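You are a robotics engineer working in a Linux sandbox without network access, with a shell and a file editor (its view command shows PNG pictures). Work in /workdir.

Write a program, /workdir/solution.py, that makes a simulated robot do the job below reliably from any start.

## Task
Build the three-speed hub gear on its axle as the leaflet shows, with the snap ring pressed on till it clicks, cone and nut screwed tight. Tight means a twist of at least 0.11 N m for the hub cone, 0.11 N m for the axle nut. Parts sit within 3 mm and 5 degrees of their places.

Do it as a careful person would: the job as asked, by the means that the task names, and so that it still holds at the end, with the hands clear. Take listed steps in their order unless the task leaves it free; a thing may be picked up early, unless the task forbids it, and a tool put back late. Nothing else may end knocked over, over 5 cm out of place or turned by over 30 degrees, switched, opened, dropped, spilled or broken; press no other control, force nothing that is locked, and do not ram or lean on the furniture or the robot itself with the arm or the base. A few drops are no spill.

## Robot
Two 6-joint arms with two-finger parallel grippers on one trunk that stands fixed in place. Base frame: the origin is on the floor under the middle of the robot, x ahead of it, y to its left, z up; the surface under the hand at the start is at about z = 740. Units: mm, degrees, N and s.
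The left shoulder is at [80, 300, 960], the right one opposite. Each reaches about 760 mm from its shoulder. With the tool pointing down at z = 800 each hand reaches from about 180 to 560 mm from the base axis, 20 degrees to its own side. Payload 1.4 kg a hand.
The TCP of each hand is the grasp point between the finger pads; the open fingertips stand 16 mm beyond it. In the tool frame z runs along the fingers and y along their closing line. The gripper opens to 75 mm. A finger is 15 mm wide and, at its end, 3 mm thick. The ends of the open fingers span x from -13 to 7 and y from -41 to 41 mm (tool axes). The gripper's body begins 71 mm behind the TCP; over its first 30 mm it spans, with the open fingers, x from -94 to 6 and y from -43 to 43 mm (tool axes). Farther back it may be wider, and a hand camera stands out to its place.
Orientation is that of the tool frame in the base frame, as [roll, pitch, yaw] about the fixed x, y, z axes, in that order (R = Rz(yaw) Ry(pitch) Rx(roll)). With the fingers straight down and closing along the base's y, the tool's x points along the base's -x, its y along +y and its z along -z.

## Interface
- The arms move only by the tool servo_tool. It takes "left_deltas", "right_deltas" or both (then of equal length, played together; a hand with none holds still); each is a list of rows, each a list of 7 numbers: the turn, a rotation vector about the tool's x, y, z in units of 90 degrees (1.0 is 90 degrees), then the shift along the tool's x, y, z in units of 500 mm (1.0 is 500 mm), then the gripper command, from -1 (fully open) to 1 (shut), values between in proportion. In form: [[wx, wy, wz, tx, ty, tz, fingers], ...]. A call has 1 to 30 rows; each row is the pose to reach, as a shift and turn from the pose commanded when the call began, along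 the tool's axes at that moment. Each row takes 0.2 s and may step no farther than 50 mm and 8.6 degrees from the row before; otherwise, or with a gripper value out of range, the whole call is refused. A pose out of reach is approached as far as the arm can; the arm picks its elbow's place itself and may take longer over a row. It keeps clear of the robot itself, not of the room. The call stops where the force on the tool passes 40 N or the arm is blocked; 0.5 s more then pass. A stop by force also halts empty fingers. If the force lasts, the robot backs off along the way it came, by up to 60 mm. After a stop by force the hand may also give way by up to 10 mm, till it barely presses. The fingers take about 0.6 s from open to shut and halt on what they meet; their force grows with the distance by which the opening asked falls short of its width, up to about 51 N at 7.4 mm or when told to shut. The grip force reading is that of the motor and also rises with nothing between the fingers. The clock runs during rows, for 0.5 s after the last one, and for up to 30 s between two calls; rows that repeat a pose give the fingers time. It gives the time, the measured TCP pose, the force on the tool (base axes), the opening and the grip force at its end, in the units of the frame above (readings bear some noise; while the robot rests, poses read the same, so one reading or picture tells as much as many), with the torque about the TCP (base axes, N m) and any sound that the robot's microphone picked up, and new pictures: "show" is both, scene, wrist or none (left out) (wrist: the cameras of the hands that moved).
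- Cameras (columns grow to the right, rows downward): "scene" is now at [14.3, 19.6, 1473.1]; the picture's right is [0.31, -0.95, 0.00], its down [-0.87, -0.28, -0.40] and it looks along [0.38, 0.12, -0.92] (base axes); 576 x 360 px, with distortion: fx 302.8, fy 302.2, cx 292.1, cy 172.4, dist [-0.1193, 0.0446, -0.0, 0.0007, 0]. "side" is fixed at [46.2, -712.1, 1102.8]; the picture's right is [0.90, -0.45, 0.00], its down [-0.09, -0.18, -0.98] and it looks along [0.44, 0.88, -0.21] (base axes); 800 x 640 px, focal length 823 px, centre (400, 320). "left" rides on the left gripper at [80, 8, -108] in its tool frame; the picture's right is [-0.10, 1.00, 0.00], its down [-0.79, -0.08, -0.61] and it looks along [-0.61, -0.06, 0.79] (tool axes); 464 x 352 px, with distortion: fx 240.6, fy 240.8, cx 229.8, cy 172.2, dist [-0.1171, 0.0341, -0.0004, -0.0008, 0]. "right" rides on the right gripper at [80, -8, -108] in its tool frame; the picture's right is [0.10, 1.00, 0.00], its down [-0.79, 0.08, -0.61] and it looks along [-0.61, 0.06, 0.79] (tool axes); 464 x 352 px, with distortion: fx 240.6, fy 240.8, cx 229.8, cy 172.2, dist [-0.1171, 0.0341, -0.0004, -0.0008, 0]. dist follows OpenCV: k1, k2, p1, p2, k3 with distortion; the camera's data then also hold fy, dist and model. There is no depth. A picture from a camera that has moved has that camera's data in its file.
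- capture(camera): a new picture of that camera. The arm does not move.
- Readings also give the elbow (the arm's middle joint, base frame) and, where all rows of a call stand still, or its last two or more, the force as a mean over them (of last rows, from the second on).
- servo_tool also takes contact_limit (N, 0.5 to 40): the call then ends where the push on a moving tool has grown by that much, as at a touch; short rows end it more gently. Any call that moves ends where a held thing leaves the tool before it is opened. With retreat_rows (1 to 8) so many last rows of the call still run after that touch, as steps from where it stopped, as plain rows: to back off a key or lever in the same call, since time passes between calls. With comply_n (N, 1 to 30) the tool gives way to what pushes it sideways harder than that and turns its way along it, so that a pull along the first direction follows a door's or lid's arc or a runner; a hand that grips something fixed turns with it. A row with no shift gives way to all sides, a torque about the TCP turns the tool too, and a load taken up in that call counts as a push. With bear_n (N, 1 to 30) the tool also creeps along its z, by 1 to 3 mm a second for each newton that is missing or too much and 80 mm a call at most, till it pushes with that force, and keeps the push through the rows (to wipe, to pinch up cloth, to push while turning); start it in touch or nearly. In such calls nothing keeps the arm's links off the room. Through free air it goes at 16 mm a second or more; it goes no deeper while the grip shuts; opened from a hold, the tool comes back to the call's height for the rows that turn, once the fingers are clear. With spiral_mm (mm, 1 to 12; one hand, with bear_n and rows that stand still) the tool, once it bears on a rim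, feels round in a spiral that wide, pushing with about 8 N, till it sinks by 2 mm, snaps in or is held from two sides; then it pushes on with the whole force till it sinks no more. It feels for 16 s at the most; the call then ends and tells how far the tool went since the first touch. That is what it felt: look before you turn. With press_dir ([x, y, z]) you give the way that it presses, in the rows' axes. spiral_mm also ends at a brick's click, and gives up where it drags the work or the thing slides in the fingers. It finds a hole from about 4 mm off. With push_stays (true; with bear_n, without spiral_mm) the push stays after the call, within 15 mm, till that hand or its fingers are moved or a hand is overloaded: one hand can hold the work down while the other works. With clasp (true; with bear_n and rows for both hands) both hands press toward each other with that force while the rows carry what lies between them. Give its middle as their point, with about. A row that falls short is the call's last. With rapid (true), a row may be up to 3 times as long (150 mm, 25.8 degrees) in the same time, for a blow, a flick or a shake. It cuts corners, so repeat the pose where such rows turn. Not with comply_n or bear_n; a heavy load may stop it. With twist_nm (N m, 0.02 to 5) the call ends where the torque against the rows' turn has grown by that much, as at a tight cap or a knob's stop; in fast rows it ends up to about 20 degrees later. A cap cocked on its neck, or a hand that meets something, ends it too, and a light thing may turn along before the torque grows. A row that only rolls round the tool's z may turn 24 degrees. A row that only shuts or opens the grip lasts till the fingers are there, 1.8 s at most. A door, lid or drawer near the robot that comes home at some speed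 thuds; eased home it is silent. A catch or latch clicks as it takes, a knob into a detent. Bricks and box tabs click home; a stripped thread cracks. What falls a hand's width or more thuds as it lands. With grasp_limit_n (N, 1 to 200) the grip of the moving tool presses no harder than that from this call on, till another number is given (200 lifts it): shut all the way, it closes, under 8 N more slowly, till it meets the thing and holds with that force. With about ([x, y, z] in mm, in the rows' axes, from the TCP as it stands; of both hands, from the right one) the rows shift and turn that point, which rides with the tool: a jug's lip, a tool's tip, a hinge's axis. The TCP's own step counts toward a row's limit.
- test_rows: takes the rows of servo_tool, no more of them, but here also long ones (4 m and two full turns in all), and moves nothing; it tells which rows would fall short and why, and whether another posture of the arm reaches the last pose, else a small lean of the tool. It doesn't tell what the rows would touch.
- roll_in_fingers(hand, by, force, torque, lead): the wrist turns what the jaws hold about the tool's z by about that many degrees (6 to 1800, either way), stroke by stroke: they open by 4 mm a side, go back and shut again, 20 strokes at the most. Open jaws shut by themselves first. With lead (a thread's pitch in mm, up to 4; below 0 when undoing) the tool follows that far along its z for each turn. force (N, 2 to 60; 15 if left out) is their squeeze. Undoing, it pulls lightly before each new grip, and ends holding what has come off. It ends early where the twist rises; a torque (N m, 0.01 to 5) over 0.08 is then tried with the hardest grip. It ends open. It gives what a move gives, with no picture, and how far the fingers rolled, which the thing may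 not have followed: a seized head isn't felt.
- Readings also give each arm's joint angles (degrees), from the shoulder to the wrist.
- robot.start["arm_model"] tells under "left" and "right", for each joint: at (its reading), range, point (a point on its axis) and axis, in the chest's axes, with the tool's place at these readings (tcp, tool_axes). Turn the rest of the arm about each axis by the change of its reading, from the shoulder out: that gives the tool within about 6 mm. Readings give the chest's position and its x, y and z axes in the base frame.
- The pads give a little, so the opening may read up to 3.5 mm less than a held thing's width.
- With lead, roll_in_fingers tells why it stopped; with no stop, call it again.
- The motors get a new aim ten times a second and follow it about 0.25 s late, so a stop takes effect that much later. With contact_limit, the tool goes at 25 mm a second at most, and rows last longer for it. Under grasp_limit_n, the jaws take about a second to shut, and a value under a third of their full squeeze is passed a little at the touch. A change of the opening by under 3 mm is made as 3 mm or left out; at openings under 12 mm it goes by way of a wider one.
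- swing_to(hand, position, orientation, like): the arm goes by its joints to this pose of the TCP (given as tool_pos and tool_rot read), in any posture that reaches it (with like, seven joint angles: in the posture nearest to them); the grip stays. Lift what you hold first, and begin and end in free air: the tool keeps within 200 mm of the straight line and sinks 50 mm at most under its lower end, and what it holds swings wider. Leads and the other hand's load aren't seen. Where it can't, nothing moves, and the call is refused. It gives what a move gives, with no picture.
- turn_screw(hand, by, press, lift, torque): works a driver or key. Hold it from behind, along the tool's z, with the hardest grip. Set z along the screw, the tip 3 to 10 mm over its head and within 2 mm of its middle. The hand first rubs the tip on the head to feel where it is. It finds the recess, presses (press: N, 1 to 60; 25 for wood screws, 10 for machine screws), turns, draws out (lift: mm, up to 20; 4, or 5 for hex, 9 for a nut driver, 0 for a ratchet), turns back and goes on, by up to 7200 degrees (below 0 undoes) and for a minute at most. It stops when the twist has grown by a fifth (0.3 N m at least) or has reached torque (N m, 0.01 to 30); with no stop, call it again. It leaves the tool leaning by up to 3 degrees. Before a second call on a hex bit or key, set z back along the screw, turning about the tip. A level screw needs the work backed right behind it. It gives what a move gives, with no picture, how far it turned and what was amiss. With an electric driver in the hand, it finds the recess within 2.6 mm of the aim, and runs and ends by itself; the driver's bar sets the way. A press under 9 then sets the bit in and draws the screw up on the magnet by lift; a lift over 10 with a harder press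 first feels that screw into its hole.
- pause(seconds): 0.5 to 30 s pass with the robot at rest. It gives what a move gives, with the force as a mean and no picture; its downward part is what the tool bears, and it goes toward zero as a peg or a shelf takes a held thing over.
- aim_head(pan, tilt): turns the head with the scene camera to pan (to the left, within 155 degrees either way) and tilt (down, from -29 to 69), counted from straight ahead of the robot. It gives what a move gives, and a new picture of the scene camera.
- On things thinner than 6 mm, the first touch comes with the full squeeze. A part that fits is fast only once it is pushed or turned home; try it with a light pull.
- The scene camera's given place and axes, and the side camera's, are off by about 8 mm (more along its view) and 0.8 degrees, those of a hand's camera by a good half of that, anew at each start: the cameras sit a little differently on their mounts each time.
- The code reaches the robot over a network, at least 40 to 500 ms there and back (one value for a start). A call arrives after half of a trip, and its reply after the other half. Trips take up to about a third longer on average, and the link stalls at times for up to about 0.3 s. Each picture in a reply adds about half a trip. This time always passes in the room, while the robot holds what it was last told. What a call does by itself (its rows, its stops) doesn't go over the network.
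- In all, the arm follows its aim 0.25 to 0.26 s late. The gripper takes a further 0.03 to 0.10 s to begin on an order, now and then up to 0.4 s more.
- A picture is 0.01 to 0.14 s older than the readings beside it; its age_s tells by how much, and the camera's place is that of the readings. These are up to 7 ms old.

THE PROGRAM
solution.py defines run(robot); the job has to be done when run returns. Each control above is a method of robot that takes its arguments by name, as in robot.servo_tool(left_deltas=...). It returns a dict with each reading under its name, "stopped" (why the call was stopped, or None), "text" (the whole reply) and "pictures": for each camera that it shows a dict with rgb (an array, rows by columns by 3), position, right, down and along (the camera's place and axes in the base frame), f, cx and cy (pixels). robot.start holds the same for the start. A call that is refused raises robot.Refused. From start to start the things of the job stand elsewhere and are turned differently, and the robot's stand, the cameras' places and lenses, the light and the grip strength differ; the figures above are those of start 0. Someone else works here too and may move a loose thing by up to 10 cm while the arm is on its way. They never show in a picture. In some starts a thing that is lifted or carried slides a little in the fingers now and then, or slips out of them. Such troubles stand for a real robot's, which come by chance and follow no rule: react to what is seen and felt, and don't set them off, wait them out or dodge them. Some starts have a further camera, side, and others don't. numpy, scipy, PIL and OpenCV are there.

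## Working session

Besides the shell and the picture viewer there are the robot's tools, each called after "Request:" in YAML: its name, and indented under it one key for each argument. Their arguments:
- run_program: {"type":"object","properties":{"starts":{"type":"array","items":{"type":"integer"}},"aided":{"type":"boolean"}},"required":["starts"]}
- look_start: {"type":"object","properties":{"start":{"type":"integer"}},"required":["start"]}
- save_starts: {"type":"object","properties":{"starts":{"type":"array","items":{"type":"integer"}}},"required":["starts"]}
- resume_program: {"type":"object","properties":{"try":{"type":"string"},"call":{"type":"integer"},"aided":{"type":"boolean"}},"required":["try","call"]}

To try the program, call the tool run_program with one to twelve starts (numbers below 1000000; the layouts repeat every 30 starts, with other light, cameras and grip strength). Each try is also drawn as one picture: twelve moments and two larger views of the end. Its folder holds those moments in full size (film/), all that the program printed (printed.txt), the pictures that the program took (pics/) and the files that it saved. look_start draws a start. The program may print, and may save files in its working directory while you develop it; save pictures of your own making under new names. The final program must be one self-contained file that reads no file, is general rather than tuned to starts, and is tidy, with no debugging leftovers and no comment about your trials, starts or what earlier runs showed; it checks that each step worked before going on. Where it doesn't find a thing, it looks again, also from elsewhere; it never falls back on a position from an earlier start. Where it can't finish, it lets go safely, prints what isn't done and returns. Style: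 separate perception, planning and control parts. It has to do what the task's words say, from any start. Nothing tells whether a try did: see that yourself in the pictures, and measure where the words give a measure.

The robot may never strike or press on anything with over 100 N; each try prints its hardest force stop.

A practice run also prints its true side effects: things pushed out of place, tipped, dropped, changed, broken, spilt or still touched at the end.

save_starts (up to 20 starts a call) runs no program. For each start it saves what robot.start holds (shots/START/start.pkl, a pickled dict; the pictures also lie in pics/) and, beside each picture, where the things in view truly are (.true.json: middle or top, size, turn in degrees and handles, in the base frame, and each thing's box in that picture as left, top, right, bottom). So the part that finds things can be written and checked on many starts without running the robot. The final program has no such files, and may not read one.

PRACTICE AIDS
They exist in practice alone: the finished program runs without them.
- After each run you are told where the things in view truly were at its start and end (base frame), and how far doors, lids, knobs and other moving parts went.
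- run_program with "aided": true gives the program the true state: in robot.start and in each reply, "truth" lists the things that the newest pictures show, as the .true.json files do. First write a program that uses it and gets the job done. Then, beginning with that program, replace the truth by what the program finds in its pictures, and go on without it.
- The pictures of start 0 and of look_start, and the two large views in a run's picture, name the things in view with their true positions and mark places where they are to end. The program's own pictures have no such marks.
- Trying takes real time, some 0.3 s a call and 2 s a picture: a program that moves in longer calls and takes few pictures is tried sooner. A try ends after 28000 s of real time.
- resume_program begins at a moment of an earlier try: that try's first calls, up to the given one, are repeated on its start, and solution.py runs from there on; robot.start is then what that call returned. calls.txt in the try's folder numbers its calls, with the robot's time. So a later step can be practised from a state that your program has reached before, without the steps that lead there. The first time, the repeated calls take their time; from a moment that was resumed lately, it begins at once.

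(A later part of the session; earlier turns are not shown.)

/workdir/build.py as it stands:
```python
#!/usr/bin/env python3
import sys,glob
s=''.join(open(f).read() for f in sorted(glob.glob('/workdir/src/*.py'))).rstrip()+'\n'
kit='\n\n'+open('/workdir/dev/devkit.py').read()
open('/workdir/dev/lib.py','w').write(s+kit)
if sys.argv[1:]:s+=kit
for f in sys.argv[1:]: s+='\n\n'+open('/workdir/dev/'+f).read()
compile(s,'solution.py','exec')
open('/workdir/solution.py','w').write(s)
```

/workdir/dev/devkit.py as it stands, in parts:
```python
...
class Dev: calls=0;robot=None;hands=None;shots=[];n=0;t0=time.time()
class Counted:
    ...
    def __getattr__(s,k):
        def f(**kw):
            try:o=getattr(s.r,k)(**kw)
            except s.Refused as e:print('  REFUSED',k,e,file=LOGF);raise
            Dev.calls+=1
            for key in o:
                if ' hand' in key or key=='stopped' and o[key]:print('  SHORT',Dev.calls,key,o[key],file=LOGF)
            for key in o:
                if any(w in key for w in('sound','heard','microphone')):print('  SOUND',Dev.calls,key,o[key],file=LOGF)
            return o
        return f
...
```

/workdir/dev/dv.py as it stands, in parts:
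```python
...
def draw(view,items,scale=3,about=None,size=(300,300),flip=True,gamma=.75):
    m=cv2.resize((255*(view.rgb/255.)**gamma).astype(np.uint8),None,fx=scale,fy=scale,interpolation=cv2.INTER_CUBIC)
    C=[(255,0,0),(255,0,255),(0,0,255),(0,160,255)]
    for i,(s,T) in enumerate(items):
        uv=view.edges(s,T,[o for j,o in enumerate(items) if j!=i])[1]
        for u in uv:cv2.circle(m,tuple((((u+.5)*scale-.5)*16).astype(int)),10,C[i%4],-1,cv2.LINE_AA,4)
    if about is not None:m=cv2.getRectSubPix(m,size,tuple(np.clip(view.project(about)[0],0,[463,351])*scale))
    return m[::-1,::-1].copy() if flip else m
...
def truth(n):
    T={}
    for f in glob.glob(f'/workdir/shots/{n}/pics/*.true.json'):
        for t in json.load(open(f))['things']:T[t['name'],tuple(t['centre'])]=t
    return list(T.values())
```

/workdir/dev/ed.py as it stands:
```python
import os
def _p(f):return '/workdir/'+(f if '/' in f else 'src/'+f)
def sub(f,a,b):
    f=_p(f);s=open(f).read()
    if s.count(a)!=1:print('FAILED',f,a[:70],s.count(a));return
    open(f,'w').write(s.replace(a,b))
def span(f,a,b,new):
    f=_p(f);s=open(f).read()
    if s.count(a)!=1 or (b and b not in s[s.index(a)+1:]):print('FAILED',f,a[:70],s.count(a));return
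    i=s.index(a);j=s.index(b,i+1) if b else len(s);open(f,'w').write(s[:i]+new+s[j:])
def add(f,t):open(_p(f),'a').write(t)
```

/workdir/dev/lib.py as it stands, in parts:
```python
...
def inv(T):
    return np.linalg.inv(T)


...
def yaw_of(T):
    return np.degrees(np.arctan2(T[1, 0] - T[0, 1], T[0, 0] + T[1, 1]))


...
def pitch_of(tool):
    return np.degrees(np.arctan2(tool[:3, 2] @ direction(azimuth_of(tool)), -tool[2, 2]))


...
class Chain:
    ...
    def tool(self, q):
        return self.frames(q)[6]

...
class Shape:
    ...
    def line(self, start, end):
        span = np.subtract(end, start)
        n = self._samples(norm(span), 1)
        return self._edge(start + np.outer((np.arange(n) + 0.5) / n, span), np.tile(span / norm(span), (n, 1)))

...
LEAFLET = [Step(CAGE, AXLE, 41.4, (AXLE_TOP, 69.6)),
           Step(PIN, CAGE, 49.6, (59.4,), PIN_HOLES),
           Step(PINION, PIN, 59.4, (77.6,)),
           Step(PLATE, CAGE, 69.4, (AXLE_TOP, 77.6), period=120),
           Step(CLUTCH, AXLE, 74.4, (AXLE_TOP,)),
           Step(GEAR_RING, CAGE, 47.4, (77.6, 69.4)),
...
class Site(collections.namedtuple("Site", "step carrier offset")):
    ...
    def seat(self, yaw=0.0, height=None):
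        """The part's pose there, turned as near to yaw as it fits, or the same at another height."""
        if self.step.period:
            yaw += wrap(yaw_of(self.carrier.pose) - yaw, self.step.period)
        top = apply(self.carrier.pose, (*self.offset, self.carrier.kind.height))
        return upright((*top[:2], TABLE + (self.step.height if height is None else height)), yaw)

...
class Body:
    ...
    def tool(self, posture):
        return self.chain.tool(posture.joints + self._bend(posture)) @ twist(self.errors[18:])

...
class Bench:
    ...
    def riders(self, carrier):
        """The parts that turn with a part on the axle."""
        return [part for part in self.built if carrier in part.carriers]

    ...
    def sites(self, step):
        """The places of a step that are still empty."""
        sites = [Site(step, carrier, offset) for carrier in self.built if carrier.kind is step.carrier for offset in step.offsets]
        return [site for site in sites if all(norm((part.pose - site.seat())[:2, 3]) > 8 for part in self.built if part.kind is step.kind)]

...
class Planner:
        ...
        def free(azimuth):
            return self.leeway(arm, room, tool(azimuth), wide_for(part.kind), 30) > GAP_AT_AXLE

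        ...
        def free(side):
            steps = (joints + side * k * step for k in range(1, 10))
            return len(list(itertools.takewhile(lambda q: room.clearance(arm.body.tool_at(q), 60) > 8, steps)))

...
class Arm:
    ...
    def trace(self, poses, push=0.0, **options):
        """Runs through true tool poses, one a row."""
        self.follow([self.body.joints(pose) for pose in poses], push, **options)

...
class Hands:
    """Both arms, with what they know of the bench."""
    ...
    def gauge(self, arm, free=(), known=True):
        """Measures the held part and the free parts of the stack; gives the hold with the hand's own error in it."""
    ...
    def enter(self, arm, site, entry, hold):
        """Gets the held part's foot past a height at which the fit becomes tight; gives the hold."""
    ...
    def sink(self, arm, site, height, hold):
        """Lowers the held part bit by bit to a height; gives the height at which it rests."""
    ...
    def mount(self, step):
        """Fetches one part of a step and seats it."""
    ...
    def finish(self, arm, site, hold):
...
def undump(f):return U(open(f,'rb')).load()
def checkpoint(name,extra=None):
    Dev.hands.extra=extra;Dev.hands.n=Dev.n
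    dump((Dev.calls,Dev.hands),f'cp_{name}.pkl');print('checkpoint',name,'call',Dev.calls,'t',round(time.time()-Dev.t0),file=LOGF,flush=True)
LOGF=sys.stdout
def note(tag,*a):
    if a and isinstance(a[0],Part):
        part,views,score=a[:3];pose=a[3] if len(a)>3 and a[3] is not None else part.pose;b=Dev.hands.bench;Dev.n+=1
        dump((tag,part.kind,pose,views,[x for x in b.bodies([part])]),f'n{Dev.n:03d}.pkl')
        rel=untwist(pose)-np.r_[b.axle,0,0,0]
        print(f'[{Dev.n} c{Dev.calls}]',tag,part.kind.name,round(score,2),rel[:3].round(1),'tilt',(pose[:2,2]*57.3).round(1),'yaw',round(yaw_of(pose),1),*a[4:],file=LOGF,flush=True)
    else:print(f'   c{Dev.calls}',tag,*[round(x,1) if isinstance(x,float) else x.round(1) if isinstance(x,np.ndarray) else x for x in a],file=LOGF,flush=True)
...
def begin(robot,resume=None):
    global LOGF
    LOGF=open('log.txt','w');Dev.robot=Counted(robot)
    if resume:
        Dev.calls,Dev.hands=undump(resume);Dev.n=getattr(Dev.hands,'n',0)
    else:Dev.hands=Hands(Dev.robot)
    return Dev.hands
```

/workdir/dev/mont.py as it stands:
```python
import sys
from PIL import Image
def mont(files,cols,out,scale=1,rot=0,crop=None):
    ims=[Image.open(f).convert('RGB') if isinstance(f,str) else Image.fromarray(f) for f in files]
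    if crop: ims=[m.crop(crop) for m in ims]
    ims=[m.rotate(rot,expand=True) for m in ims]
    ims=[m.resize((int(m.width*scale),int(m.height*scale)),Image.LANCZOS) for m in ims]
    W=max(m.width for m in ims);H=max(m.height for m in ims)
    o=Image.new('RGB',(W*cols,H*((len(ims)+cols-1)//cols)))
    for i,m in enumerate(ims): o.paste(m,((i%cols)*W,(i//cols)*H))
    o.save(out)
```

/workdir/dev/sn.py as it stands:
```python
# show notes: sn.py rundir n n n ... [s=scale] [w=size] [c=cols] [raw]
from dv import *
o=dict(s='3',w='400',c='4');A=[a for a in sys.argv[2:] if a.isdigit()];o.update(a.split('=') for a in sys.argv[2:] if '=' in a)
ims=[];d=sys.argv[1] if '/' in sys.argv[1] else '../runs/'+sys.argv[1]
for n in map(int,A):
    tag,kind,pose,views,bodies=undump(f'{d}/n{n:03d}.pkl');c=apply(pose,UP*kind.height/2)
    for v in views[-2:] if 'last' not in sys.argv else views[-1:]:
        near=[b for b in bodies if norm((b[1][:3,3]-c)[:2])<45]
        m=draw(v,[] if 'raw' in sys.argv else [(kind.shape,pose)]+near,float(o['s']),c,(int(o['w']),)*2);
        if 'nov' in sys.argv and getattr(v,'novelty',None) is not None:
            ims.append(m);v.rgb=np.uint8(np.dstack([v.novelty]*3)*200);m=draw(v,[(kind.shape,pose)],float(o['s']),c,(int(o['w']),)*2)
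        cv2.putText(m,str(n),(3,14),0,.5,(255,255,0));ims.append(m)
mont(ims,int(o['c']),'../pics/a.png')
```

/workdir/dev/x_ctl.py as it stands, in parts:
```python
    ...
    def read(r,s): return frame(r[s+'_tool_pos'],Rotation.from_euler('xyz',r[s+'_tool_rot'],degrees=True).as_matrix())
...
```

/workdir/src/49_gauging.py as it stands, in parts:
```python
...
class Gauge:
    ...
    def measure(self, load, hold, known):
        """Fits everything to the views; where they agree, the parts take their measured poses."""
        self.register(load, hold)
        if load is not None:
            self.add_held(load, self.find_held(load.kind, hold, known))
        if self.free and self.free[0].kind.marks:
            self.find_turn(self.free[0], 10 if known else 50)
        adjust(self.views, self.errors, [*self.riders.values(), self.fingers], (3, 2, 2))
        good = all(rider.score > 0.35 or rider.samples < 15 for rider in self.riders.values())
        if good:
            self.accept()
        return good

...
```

View /workdir/pics/a.png

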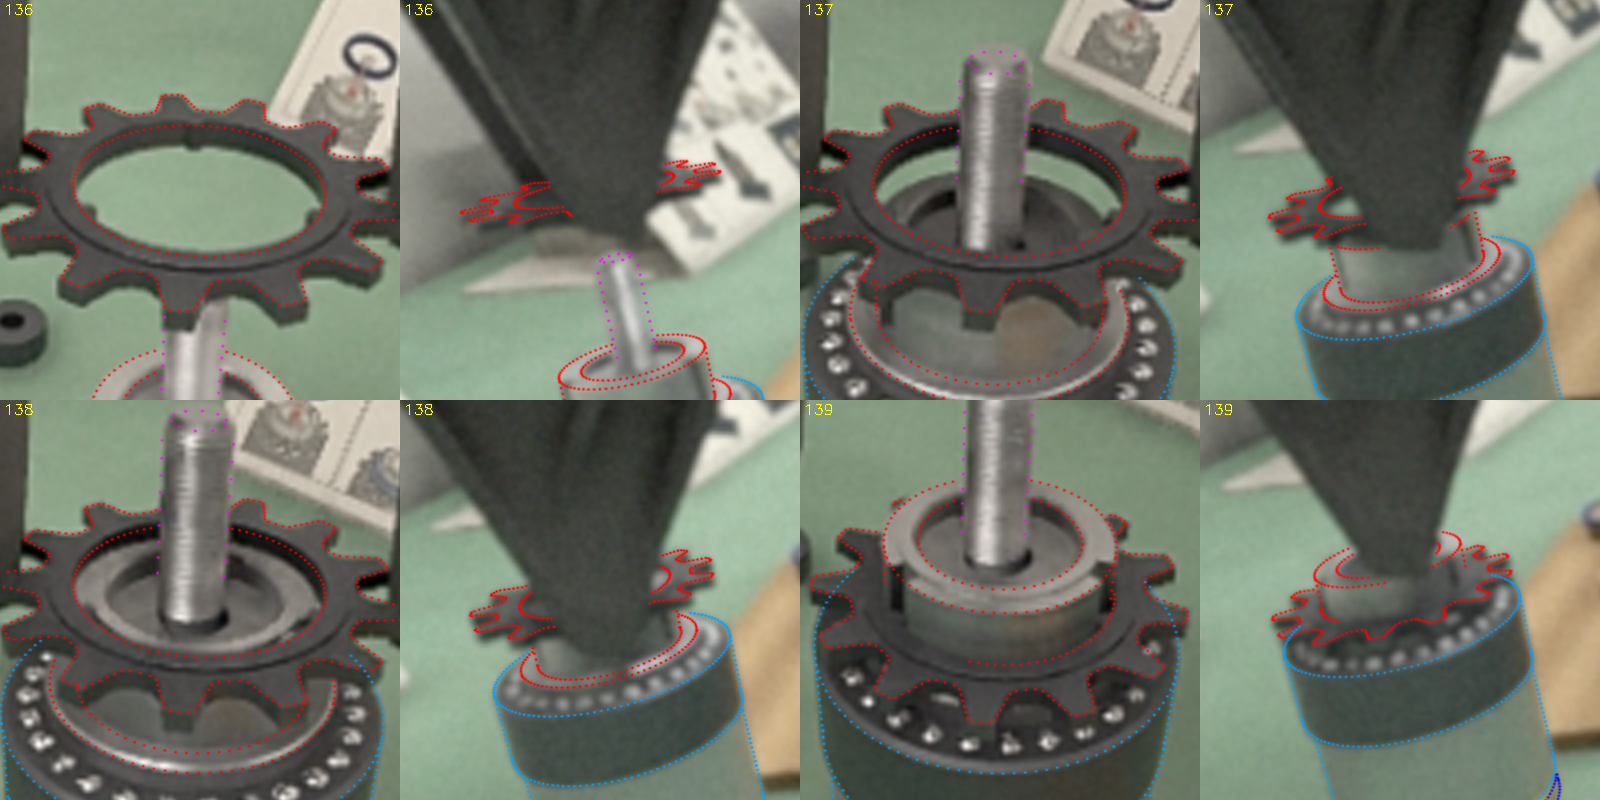

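```bash
cd /workdir && python - <<'EOF'
import numpy as np
np.set_printoptions(precision=2,suppress=True,linewidth=200)
M=np.loadtxt('runs/044_start0/moves.txt')
for r in M:
    if 1098<=r[0]<=1113:print(int(r[0]),int(r[3]),'aim',r[4:10],'trim',r[10:16],'err',r[22:28]-r[4:10])
EOF
grep -n "110[1-8]" runs/044_start0/calls.txt | cut -c1-150
```

```text
1098 7 aim [44.72 54.53 33.98 65.    1.88  3.54] trim [-0.    0.   -0.   -0.11 -0.   -0.  ] err [-0.15  0.2  -0.04  0.1   0.15 -0.24]
1102 5 aim [44.87 54.41 34.59 64.51  3.34  6.49] trim [-0.    0.   -0.   -0.11 -0.   -0.  ] err [ 0.02  0.18 -0.39  0.22  0.23  0.04]
1103 5 aim [44.89 54.37 34.66 64.48  3.31  6.48] trim [ 0.02 -0.04  0.07 -0.15 -0.03 -0.01] err [ 0.05  0.17 -1.33  0.66  0.24  0.06]
1104 5 aim [44.9  54.3  35.15 64.25  3.25  6.46] trim [ 0.03 -0.1   0.57 -0.37 -0.09 -0.03] err [ 0.11  0.08  0.02 -0.13  0.01  0.1 ]
1105 5 aim [44.88 54.3  34.91 64.43  3.25  6.43] trim [ 0.01 -0.1   0.32 -0.19 -0.09 -0.06] err [-0.08 -0.01 -0.24  0.29 -0.05  0.02]
1106 5 aim [44.88 54.32 34.89 64.4   3.27  6.44] trim [ 0.01 -0.09  0.3  -0.22 -0.07 -0.05] err [-0.03 -0.04 -0.51  0.34 -0.01  0.04]
1107 5 aim [44.87 54.34 34.93 64.37  3.28  6.44] trim [ 0.   -0.07  0.34 -0.26 -0.06 -0.05] err [-0.1   0.24 -0.91  0.61 -0.03  0.07]
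1108 6 aim [44.88 54.36 36.25 63.02  3.28  6.44] trim [ 0.   -0.07  0.34 -0.26 -0.06 -0.05] err [-0.16  0.33 -0.7   0.32 -0.06  0.02]
1112 3 aim [44.81 55.39 35.62 63.15  3.03  6.2 ] trim [ 0.   -0.07  0.34 -0.26 -0.06 -0.05] err [-0.08  0.42 -0.55  0.31 -0.21 -0.13]
1113 3 aim [44.81 55.48 36.87 61.81  3.03  6.2 ] trim [ 0.   -0.07  0.34 -0.26 -0.06 -0.05] err [-0.2   0.   -0.26  0.23 -0.29 -0.17]
708:708 1102.9 s servo_tool
709:709 1104.4 s swing_to
1101:1101 1707.8 s capture
1102:1102 1710.9 s servo_tool
1103:1103 1712.7 s servo_tool
1104:1104 1714.4 s servo_tool
1105:1105 1716.2 s servo_tool
1106:1106 1717.9 s servo_tool
1107:1107 1719.7 s servo_tool
1108:1108 1721.6 s servo_tool
```

```bash
cd /workdir && cat > dev/x1.py <<'EOF'
def lower(self,arm,site,hold):
    part,step=arm.load,site.step
    for entry in step.entries:hold=self.enter(arm,site,entry,hold)
    checkpoint('in',(arm,site,hold))
    height=self.sink(arm,site,step.height-1,hold);seat=site.seat(yaw_of(part.pose))
    note('SEAT',(arm.tool@hold-seat)[:3,3],arm.reply[arm.side+'_wrist_force'],pitch_of(arm.tool))
    hold=self.gauge(arm,site.movable)
    goal=site.seat(yaw_of(part.pose),step.height-1)@inv(hold)
    for push in (4,8,12,16,20,24,28,0):
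        arm.trace([goal]*3,push)
        note('push',push,(arm.tool@hold-seat)[:3,3],arm.reply[arm.side+'_wrist_force'],pitch_of(arm.tool),[k for k in arm.reply if not k.startswith(('left','right'))])
        if 'click' in arm.reply['text']:print(arm.reply['text'],file=LOGF)
    part.pose=seat
Hands.lower=lower
def run(robot):
    h=begin(robot,'/workdir/runs/044_start0/cp_built16.pkl');b=h.bench
    try:
        for step in LEAFLET[11:12]:
            for k in range(9):
                if b.sites(step):h.mount(step)
    except Exception:
        traceback.print_exc(file=LOGF,limit=-3)
    LOGF.flush()
EOF
./build.py x1.py
```

```text
(no output)
```

Request:
resume_program:
  try: "044_start0"
  call: 1120

```text
start 0: the program ran to its end; ended at 1810 s after 49 calls; force stops 0; side effects: hub snap is still touched; picture: runs/045_start0/film.png
truly, at the start (base frame, mm): planet cage middle [369.0, 134.0, 749.0], turned -79.0 degrees; pinion pin middle [384.0, -37.0, 764.0], turned -88.0 degrees; planet pinion middle [455.0, 141.0, 745.0], turned 22.0 degrees; pinion pin middle [385.0, -77.0, 764.0], turned -88.0 degrees; planet pinion middle [498.0, 298.0, 745.0], turned 144.0 degrees; pinion pin middle [387.0, -117.0, 764.0], turned -88.0 degrees; planet pinion middle [307.0, 232.0, 745.0], turned 96.0 degrees; cage plate middle [441.0, -50.0, 762.0], turned -48.0 degrees; sliding clutch middle [444.0, 341.0, 749.0], turned 67.0 degrees; gear ring middle [308.0, 426.0, 760.0], turned -89.0 degrees; clutch spring middle [626.0, -198.0, 749.0], turned -124.0 degrees; pawl middle [251.0, -50.0, 747.0], turned -121.0 degrees; pawl middle [488.0, 14.0, 742.0], turned 155.0 degrees; ball ring middle [590.0, 136.0, 750.0], turned -142.0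 degrees; sprocket driver middle [613.0, 18.0, 754.0], turned 65.0 degrees; sprocket middle [464.0, -134.0, 762.0], turned -78.0 degrees
truly, at the end (base frame, mm): planet cage middle [458.0, 79.0, 791.0], turned 159.0 degrees; gear ring middle [459.0, 79.0, 808.0], turned 90.0 degrees; ball ring middle [459.0, 79.0, 832.0], turned -158.0 degrees; sprocket driver middle [459.0, 80.0, 846.0], turned 78.0 degrees; sprocket middle [459.0, 80.0, 849.0], turned -44.0 degrees; hub ball race middle [435.0, -215.0, 762.0], turned -88.0 degrees; snap ring middle [459.0, 80.0, 855.0], turned -58.0 degrees; hub cone middle [511.0, 229.0, 747.0], turned -62.0 degrees; axle nut middle [367.0, 323.0, 744.0], turned 162.0 degrees; hub parts board middle [449.0, -130.0, 752.0], turned -88.0 degrees; hub leaflet middle [795.0, 85.0, 873.0], turned -92.0 degrees
truly, parts that move: brown carton right bottom flap turns from 90 (shut) to 0 (open) degrees: -0 at the start, -0 to -0 on the way, -0 at the end
```

```bash
cd /workdir && cut -c1-250 runs/045_start0/log.txt; cd dev; rm -f ../pics/a.png; python sn.py 045_start0 $(ls ../runs/045_start0/n*.pkl | sed 's/.*n\([0-9]*\).pkl/\1/' | tail -4) s=4 w=400
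```

```text
   c1120 way snap ring right 23.0 2.0 -0.3
[140 c1131] locate snap ring 0.86 [  30.7 -297.7   20.9] tilt [0.4 0.2] yaw 1.1 [0.86]
   c1131 closing in [ 5.1 -0.1 46.4]
[141 c1136] locate snap ring 0.85 [  30.6 -298.6   20.9] tilt [0.  0.2] yaw 1.5 [0.85]
   c1136 closing in [ 0.6 -0.2 15.3]
[142 c1139] locate snap ring 0.87 [  30.5 -298.6   21.1] tilt [0.  0.2] yaw 1.6 [0.87]
   c1139 closing in [-1.8 -2.3 -1.3]
[143 c1142] locate snap ring 0.87 [  31.4 -297.8   20.7] tilt [-0.1  0. ] yaw 1.8 [0.87]
   c1142 closing in [-1.1 -0.8  0.3]
   c1143 gripped 41.9 43.6
[144 c1154] gauge snap ring 0.73 [  0.8   0.3 158.2] tilt [-0.1  0.5] yaw 32.0 | [0.67 0.66 0.73] 0.81 [ 4.   0.1 18.8] [ 1.9 -0.2 91.7 44.8]
   c1154 hold [ 4.   0.1 18.8] [ 4.3  0.  17.8]
checkpoint over17 call 1154 t 71
[145 c1158] gauge snap ring 0.71 [  0.5  -0.1 122.1] tilt [0.2 0.2] yaw 32.1 | [0.68 0.59 0.71] 0.8 [ 4.3  0.1 18.5] [ 1.8 -0.3 91.9 44.7]
   c1159 lined [0.8 1.1 0.9]
   c1160 lined [-0.3  1.1  0.5]
   c1161 lined [ 0.2 -0.3  0.4]
   c1162 ENTER snap ring 119.4 [ 0.1 -0.2 -3.5] [-2.0, -2.2, -1.3]
[146 c1165] gauge snap ring 0.68 [  1.8   0.2 116.4] tilt [-0.2 -0.1] yaw 32.0 | [0.67 0.45 0.68] 0.83 [ 4.4 -0.  18.4] [ 1.7 -0.1 91.9 44.6]
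checkpoint in call 1165 t 86
   c1166 SEAT [0.1 0.3 1.2] [-4.1, -4.0, 6.3] 23.2
[147 c1169] gauge snap ring 0.72 [  1.6   0.6 113.1] tilt [-0.2 -0.2] yaw 32.1 | [0.69 0.34 0.72] 0.84 [ 4.3  0.  18.3] [ 1.7 -0.1 91.9 44.6]
Traceback (most recent call last):
  File "solution.py", line 2198, in finish
    self.lower(arm, site, hold)
    ~~~~~~~~~~^^^^^^^^^^^^^^^^^
  File "solution.py", line 2274, in lower
    hold=self.gauge(arm,site.movable)
  File "solution.py", line 2040, in gauge
    raise Setback("the parts at the axle do not look as they should")
<run_path>.Setback: the parts at the axle do not look as they should
```

View /workdir/pics/a.png

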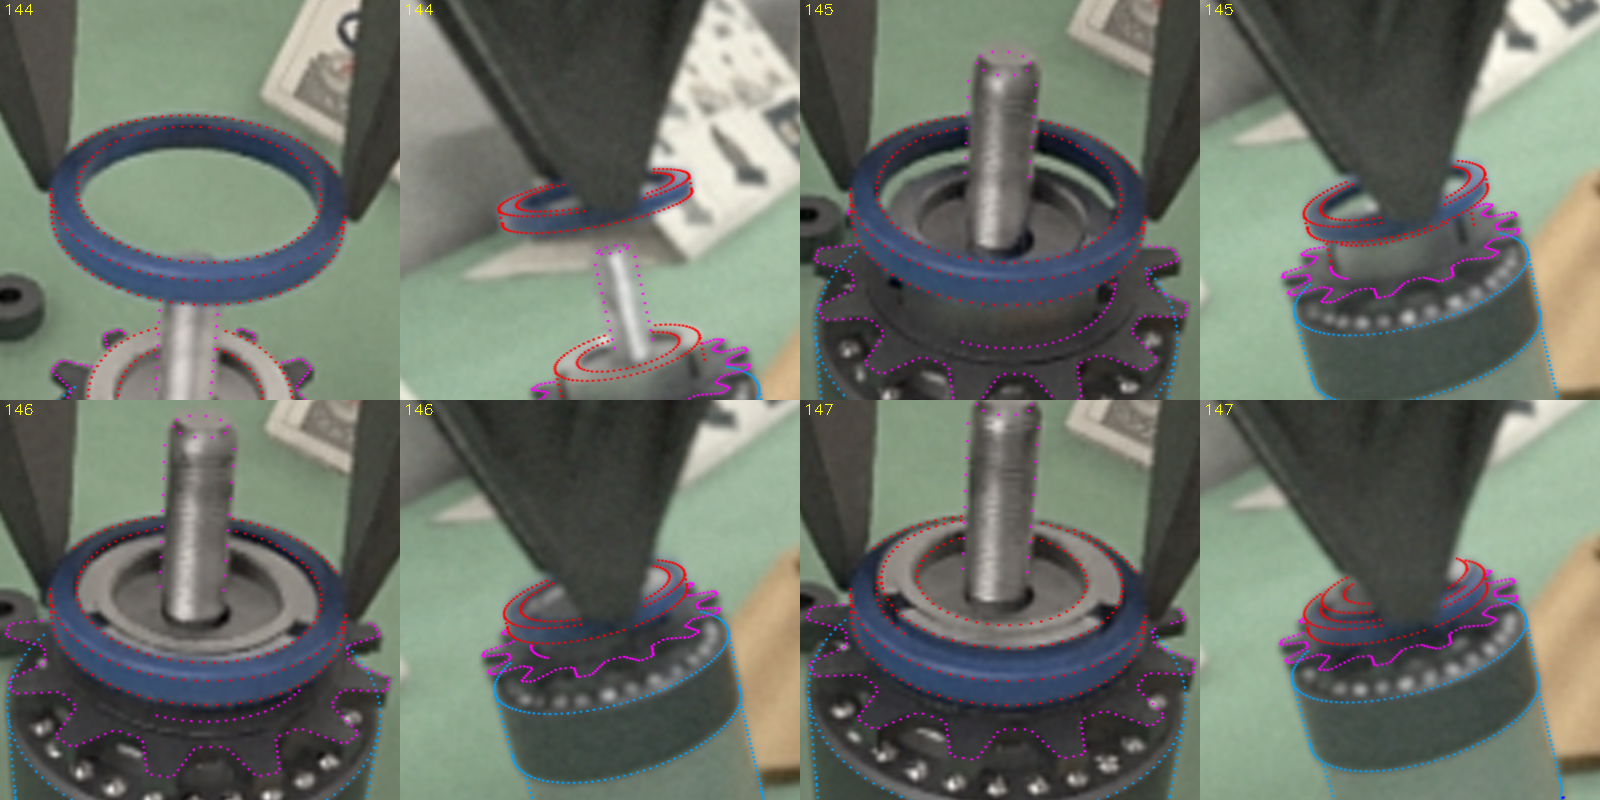

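```bash
cd /workdir/dev && cat > /tmp/e.py <<'EOF'
from ed import *
sub('49_gauging.py','''        good = all(rider.score > 0.35 or rider.samples < 15 for rider in self.riders.values())
''','''        newest = load or self.free[-1]
        good = all(rider.score > (0.35 if part is newest else 0.22) or rider.samples < 15 for part, rider in self.riders.items())
''')
s=open('x1.py').read()
s=s.replace("""    for entry in step.entries:hold=self.enter(arm,site,entry,hold)
    checkpoint('in',(arm,site,hold))
""","").replace("044_start0/cp_built16","045_start0/cp_in").replace("""        for step in LEAFLET[11:12]:
            for k in range(9):
                if b.sites(step):h.mount(step)
""","        h.finish(*h.extra)\n")
open('x1.py','w').write(s)
EOF
PYTHONPATH=. python /tmp/e.py; cd .. && ./build.py x1.py
```

```text
(no output)
```

Request:
resume_program:
  try: "045_start0"
  call: 1165

```text
start 0: the program ran to its end; ended at 1830 s after 19 calls; force stops 0; side effects: none; picture: runs/046_start0/film.png
truly, at the start (base frame, mm): planet cage middle [369.0, 134.0, 749.0], turned -79.0 degrees; pinion pin middle [384.0, -37.0, 764.0], turned -88.0 degrees; planet pinion middle [455.0, 141.0, 745.0], turned 22.0 degrees; pinion pin middle [385.0, -77.0, 764.0], turned -88.0 degrees; planet pinion middle [498.0, 298.0, 745.0], turned 144.0 degrees; pinion pin middle [387.0, -117.0, 764.0], turned -88.0 degrees; planet pinion middle [307.0, 232.0, 745.0], turned 96.0 degrees; cage plate middle [441.0, -50.0, 762.0], turned -48.0 degrees; sliding clutch middle [444.0, 341.0, 749.0], turned 67.0 degrees; gear ring middle [308.0, 426.0, 760.0], turned -89.0 degrees; clutch spring middle [626.0, -198.0, 749.0], turned -124.0 degrees; pawl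 middle [251.0, -50.0, 747.0], turned -121.0 degrees; pawl middle [488.0, 14.0, 742.0], turned 155.0 degrees; ball ring middle [590.0, 136.0, 750.0], turned -142.0 degrees; sprocket driver middle [613.0, 18.0, 754.0], turned 65.0 degrees; sprocket middle [464.0, -134.0, 762.0], turned -78.0 degrees
truly, at the end (base frame, mm): planet cage middle [458.0, 79.0, 791.0], turned 159.0 degrees; gear ring middle [459.0, 79.0, 808.0], turned 90.0 degrees; ball ring middle [459.0, 79.0, 832.0], turned -158.0 degrees; sprocket driver middle [459.0, 80.0, 846.0], turned 78.0 degrees; sprocket middle [459.0, 80.0, 849.0], turned -45.0 degrees; hub ball race middle [435.0, -215.0, 762.0], turned -88.0 degrees; snap ring middle [459.0, 80.0, 855.0], turned -59.0 degrees; hub cone middle [511.0, 229.0, 747.0], turned -62.0 degrees; axle nut middle [367.0, 323.0, 744.0], turned 162.0 degrees; hub parts board middle [449.0, -130.0, 752.0], turned -88.0 degrees; hub leaflet middle [795.0, 85.0, 873.0], turned -92.0 degrees
truly, parts that move: brown carton right bottom flap turns from 90 (shut) to 0 (open) degrees: -0 at the start, -0 to -0 on the way, -0 at the end; brown carton right wall turns from 90 (shut) to 0 (open) degrees: 2 at the start, 2 to 2 on the way, 2 at the end
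```

```bash
cd /workdir && cut -c1-250 runs/046_start0/log.txt
```

```text
   c1166 SEAT [-0.2 -0.1  1.2] [1.6, 2.7, 9.7] 23.2
[147 c1169] gauge snap ring 0.69 [  2.    0.7 112.8] tilt [-0.1 -0.3] yaw 32.2 | [0.67 0.35 0.69] 0.85 [ 4.1  0.  18.9] [ 2.7  1.5 91.9 49.6]
   c1170 push 4 [-0.6  1.2  0.8] [-4.4, -5.7, 11.5] 22.5 ['stopped', 'text', 'clock', 'chest position', 'chest axes', 'head pan, tilt', 'pictures']
   c1171 push 8 [-0.6  0.6 -1.6] [-2.9, -2.9, 14.5] 22.1 ['stopped', 'text', 'clock', 'chest position', 'chest axes', 'head pan, tilt', 'pictures']
   c1172 push 12 [-1.4 -0.2 -3.6] [-3.2, -2.4, 16.6] 21.7 ['stopped', 'text', 'clock', 'chest position', 'chest axes', 'head pan, tilt', 'pictures']
   c1173 push 16 [-3.4 -2.1 -6.8] [-1.1, -0.9, 21.1] 21.1 ['stopped', 'text', 'clock', 'chest position', 'chest axes', 'head pan, tilt', 'pictures']
   c1174 push 20 [-3.8 -2.5 -9.2] [-1.7, -1.3, 25.2] 20.7 ['stopped', 'text', 'clock', 'chest position', 'chest axes', 'head pan, tilt', 'pictures']
   c1175 push 24 [ -5.2  -3.7 -13. ] [-0.9, -1.3, 24.3] 20.2 ['stopped', 'text', 'clock', 'chest position', 'chest axes', 'head pan, tilt', 'pictures']
   c1176 push 28 [ -5.7  -4.1 -14.9] [2.6, 2.6, 31.5] 20.1 ['stopped', 'text', 'clock', 'chest position', 'chest axes', 'head pan, tilt', 'pictures']
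   c1177 push 0 [-0.1  2.3 -0.6] [-6.3, -6.0, 3.7] 22.0 ['stopped', 'text', 'clock', 'chest position', 'chest axes', 'head pan, tilt', 'pictures']
[148 c1183] gauge snap ring 0.78 [  1.8   0.6 112.5] tilt [0.2 0. ] yaw 32.0 | [0.57 0.78] 0.88 
checkpoint built17 call 1184 t 86
```

```bash
cd /workdir/dev && python - <<'EOF'
from dv import *
S={}
for n in range(0,6):
    for t in truth(n):S.setdefault(t['name'],t)
for k,t in S.items():print(k,t.get('size'),t['centre'][2],{a:b for a,b in t.items() if a not in('name','size','centre','box')})
EOF
ls ../runs/046_start0/film ../runs/046_start0/pics | tail -30; grep -ril "click\|thud" ../runs/04*/*.txt
```

```text
planet cage [56.0, 56.0, 18.0] 749.0 {'yaw': -79.0, 'tilt': 0, 'foot_top_z': [740.0, 758.0]}
pinion pin [5.0, 5.0, 28.0] 764.0 {'yaw': -88.0, 'tilt': 0, 'foot_top_z': [750.0, 778.0]}
planet pinion [15.0, 15.0, 10.0] 745.0 {'yaw': 22.0, 'tilt': 0, 'foot_top_z': [740.0, 750.0]}
cage plate [44.0, 44.0, 5.0] 762.0 {'yaw': -48.0, 'tilt': 0, 'foot_top_z': [760.0, 765.0]}
sliding clutch [24.0, 24.0, 19.0] 749.0 {'yaw': 67.0, 'tilt': 0, 'foot_top_z': [740.0, 759.0]}
gear ring [56.0, 56.0, 40.0] 760.0 {'yaw': -89.0, 'tilt': 0, 'foot_top_z': [740.0, 780.0]}
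clutch spring [14.0, 14.0, 18.0] 749.0 {'yaw': -124.0, 'tilt': 0, 'foot_top_z': [740.0, 758.0]}
pawl [12.0, 5.0, 14.0] 747.0 {'yaw': -121.0, 'tilt': 0, 'foot_top_z': [740.0, 754.0]}
ball ring [58.0, 58.0, 20.0] 750.0 {'yaw': -142.0, 'tilt': 0, 'foot_top_z': [740.0, 760.0]}
sprocket driver [43.0, 43.0, 28.0] 754.0 {'yaw': 65.0, 'tilt': 0, 'foot_top_z': [740.0, 768.0]}
sprocket [57.0, 58.0, 5.0] 762.0 {'yaw': -78.0, 'tilt': 0, 'foot_top_z': [760.0, 765.0]}
../runs/046_start0/film:
00_1735s.png
01_1735s.png
02_1735s.png
03_1826s.png
04_1826s.png
05_1826s.png
06_1826s.png
07_1826s.png
08_1826s.png
09_1830s.png
10_1830s.png
11_1830s.png

../runs/046_start0/pics:
1243_left.json
1243_left.png
1246_right.json
1246_right.png
1247_left.json
1247_left.png
1261_right.json
1261_right.png
1262_left.json
1262_left.png
```

View /workdir/runs/046_start0/film.png

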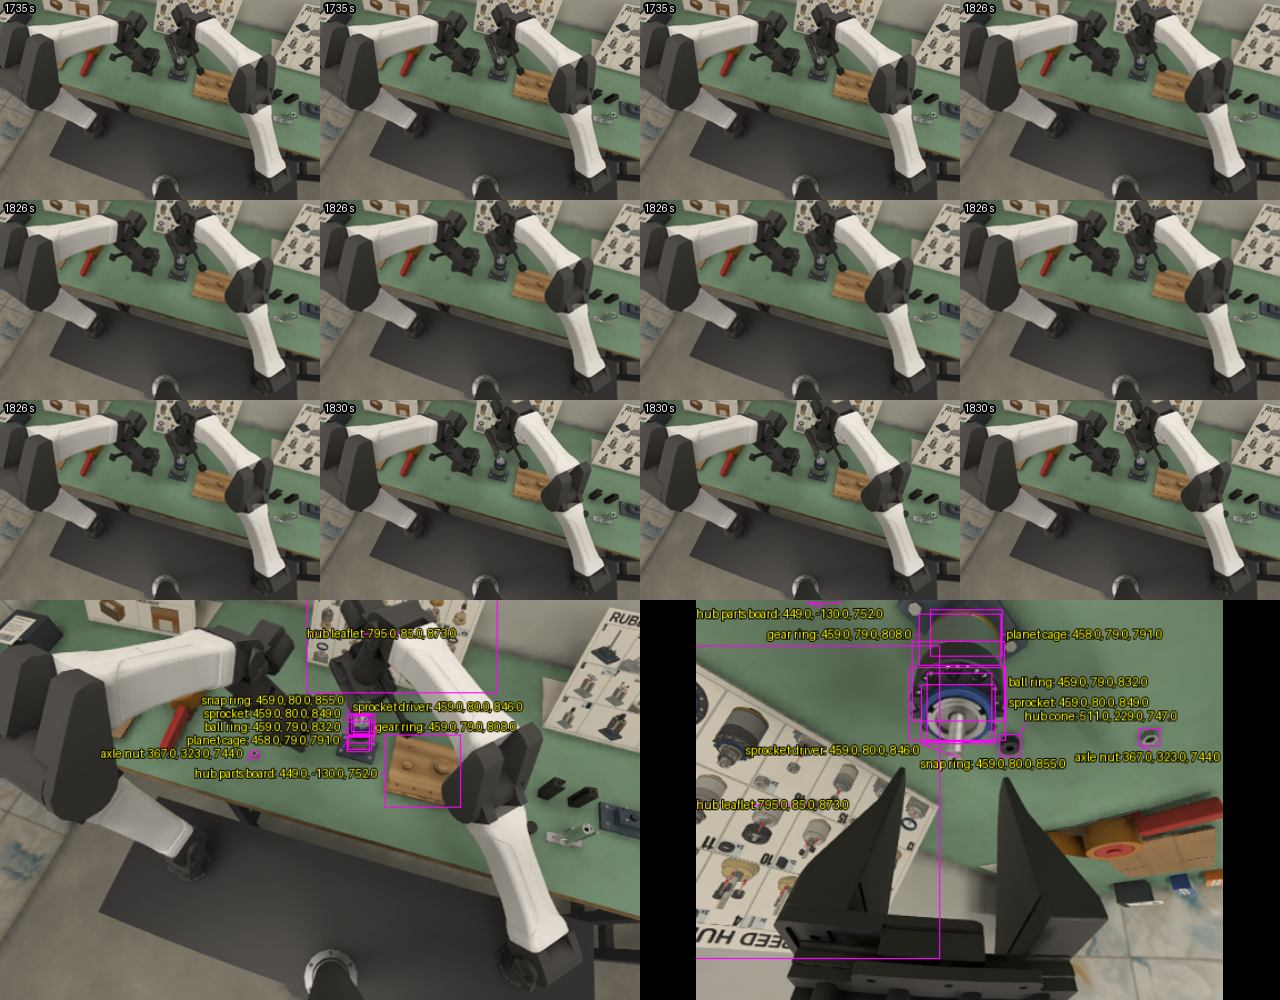

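```bash
cd /workdir/dev && cat > /tmp/e.py <<'EOF'
from ed import *
span('dev/devkit.py',"            for key in o:\n                if any(w in key","            return o",'''            for line in o.get('text','').splitlines():
                if line.strip() and not line.startswith(('left_','right_','clock','chest','head pan')) and k!='capture':print('  TEXT',Dev.calls,line[:200],file=LOGF)
''')
s=open('x1.py').read()
s=s.replace("    note('SEAT'","    print(arm.reply['text'],file=LOGF)\n    note('SEAT'").replace(",[k for k in arm.reply if not k.startswith(('left','right'))]","").replace("(4,8,12,16,20,24,28,0)","(8,16,24,28,32,34,0)")
open('x1.py','w').write(s)
EOF
PYTHONPATH=. python /tmp/e.py; cd .. && ./build.py x1.py
```

```text
(no output)
```

Request:
resume_program:
  try: "045_start0"
  call: 1165

```text
start 0: the program ran to its end; ended at 1818 s after 10 calls; force stops 1, the hardest at 40 N; side effects: hub sprocket is still touched; hub snap is still touched; picture: runs/047_start0/film.png
truly, at the start (base frame, mm): planet cage middle [369.0, 134.0, 749.0], turned -79.0 degrees; pinion pin middle [384.0, -37.0, 764.0], turned -88.0 degrees; planet pinion middle [455.0, 141.0, 745.0], turned 22.0 degrees; pinion pin middle [385.0, -77.0, 764.0], turned -88.0 degrees; planet pinion middle [498.0, 298.0, 745.0], turned 144.0 degrees; pinion pin middle [387.0, -117.0, 764.0], turned -88.0 degrees; planet pinion middle [307.0, 232.0, 745.0], turned 96.0 degrees; cage plate middle [441.0, -50.0, 762.0], turned -48.0 degrees; sliding clutch middle [444.0, 341.0, 749.0], turned 67.0 degrees; gear ring middle [308.0, 426.0, 760.0], turned -89.0 degrees; clutch spring middle [626.0, -198.0, 749.0], turned -124.0 degrees; pawl middle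 [251.0, -50.0, 747.0], turned -121.0 degrees; pawl middle [488.0, 14.0, 742.0], turned 155.0 degrees; ball ring middle [590.0, 136.0, 750.0], turned -142.0 degrees; sprocket driver middle [613.0, 18.0, 754.0], turned 65.0 degrees; sprocket middle [464.0, -134.0, 762.0], turned -78.0 degrees
truly, at the end (base frame, mm): planet cage middle [458.0, 79.0, 791.0], turned 159.0 degrees; gear ring middle [459.0, 79.0, 808.0], turned 90.0 degrees; ball ring middle [459.0, 79.0, 832.0], turned -158.0 degrees; sprocket driver middle [459.0, 80.0, 846.0], turned 78.0 degrees; sprocket middle [459.0, 80.0, 848.0], turned -44.0 degrees; hub ball race middle [435.0, -215.0, 762.0], turned -88.0 degrees; snap ring middle [459.0, 80.0, 855.0], turned -58.0 degrees; hub cone middle [511.0, 229.0, 747.0], turned -62.0 degrees; axle nut middle [367.0, 323.0, 744.0], turned 162.0 degrees; hub parts board middle [449.0, -130.0, 752.0], turned -88.0 degrees; hub leaflet middle [795.0, 85.0, 873.0], turned -92.0 degrees
```

```bash
cd /workdir && cut -c1-250 runs/047_start0/log.txt
```

```text
  TEXT 1166 right joints allow a turn about the tool's z of: [120.0, -120.0]
clock: 1807.1
left_tool_pos: [321.3, 174.1, 921.7]
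left_tool_rot: [179.5, 38.9, 89.2]
left_wrist_force: [0.9, 0.1, -1.0]
left_wrist_torque: [-0.02, 0.03, 0.05]
left_opening: 0.0
left_gripper_force: 12.1
left_joint angles: [12.0, -1.6, 0.0, 122.0, 50.0, 52.1, -75.3]
left_elbow: [72.0, 296.8, 1223.9]
right_tool_pos: [457.2, 86.2, 876.7]
right_tool_rot: [-179.7, 25.8, -137.4]
right_wrist_force: [1.6, 0.9, 10.0]
right_wrist_torque: [-0.08, 0.1, 0.01]
right_opening: 41.9
right_gripper_force: 27.4
right_joint angles: [44.4, 55.2, 0.0, 48.2, 50.8, 91.1, 1.6]
right_elbow: [229.2, -134.0, 1111.1]
right joints allow a turn about the tool's z of: [120.0, -120.0]
chest position: [-0.1, -0.3, 960.0]
chest axes: [[1.0, 0.0, 0.0002], [0.0, 1.0, 0.0001], [-0.0002, -0.0001, 1.0]]
head pan, tilt: [18.0, 66.2]
   c1166 SEAT [-0.1  0.1  1.1] [1.6, 0.9, 10.0] 23.2
[147 c1169] gauge snap ring 0.72 [  1.6   0.4 113.1] tilt [0. 0.] yaw 32.1 | [0.68 0.32 0.72] 0.84 [ 4.4 -0.  18.3] [ 2.9  1.7 91.5 46.2]
  TEXT 1170 right joints allow a turn about the tool's z of: [120.0, -120.0]
   c1170 push 8 [-1.3  0.8 -2. ] [0.4, -0.6, 16.6] 22.5
  TEXT 1171 right joints allow a turn about the tool's z of: [120.0, -120.0]
   c1171 push 16 [-4.1 -1.8 -6.3] [0.3, -0.2, 24.6] 21.3
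  TEXT 1172 right joints allow a turn about the tool's z of: [120.0, -120.0]
   c1172 push 24 [ -6.1  -3.1 -12.9] [-2.0, -0.7, 27.5] 20.2
  TEXT 1173 right joints allow a turn about the tool's z of: [120.0, -120.0]
   c1173 push 28 [ -6.7  -3.6 -14.6] [0.6, -0.2, 33.3] 20.0
  TEXT 1174 right joints allow a turn about the tool's z of: [120.0, -120.0]
   c1174 push 32 [ -7.2  -4.  -15.5] [3.9, 2.5, 38.1] 19.9
  SHORT 1175 stopped stopped in row 3 (right hand): the force on the tool passed its limit at 40 N (the readings are from after the stop); the commanded pose is now the measured one
  SHORT 1175 stopped in row 3 (right hand) the force on the tool passed its limit at 40 N (the readings are from after the stop); the commanded pose is now the measured one
  TEXT 1175 right joints allow a turn about the tool's z of: [120.0, -120.0]
  TEXT 1175 stops so far: 1, the hardest at 40 N
  TEXT 1175 stopped in row 3 (right hand): the force on the tool passed its limit at 40 N (the readings are from after the stop); the commanded pose is now the measured one
Traceback (most recent call last):
  File "solution.py", line 2253, in _follow
    _f(s,path,*a,**k)
    ~~^^^^^^^^^^^^^^^
  File "solution.py", line 1841, in follow
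    self._send(commands, **options)
    ~~~~~~~~~~^^^^^^^^^^^^^^^^^^^^^
  File "solution.py", line 1831, in _send
    raise Setback(f"the {self.side} arm stopped: {reply['stopped'] or 'out of reach'}")
<run_path>.Setback: the right arm stopped: stopped in row 3 (right hand): the force on the tool passed its limit at 40 N (the readings are from after the stop); the commanded pose is now the measured one
```

```bash
cd /workdir/dev; rm -f ../pics/a.png; python - <<'EOF'
from dv import *
ims=[]
for d,n in (('044',139),('046',147),('046',148)):
    tag,kind,pose,views,bodies=undump(f'../runs/{d}_start0/n{n:03d}.pkl')
    for v,s in zip(views,(6,9)):ims.append(draw(v,[],s,np.r_[pose[:2,3],852],(640,460),gamma=.55))
mont(ims,2,'../pics/a.png')
EOF
```

```text
(no output)
```

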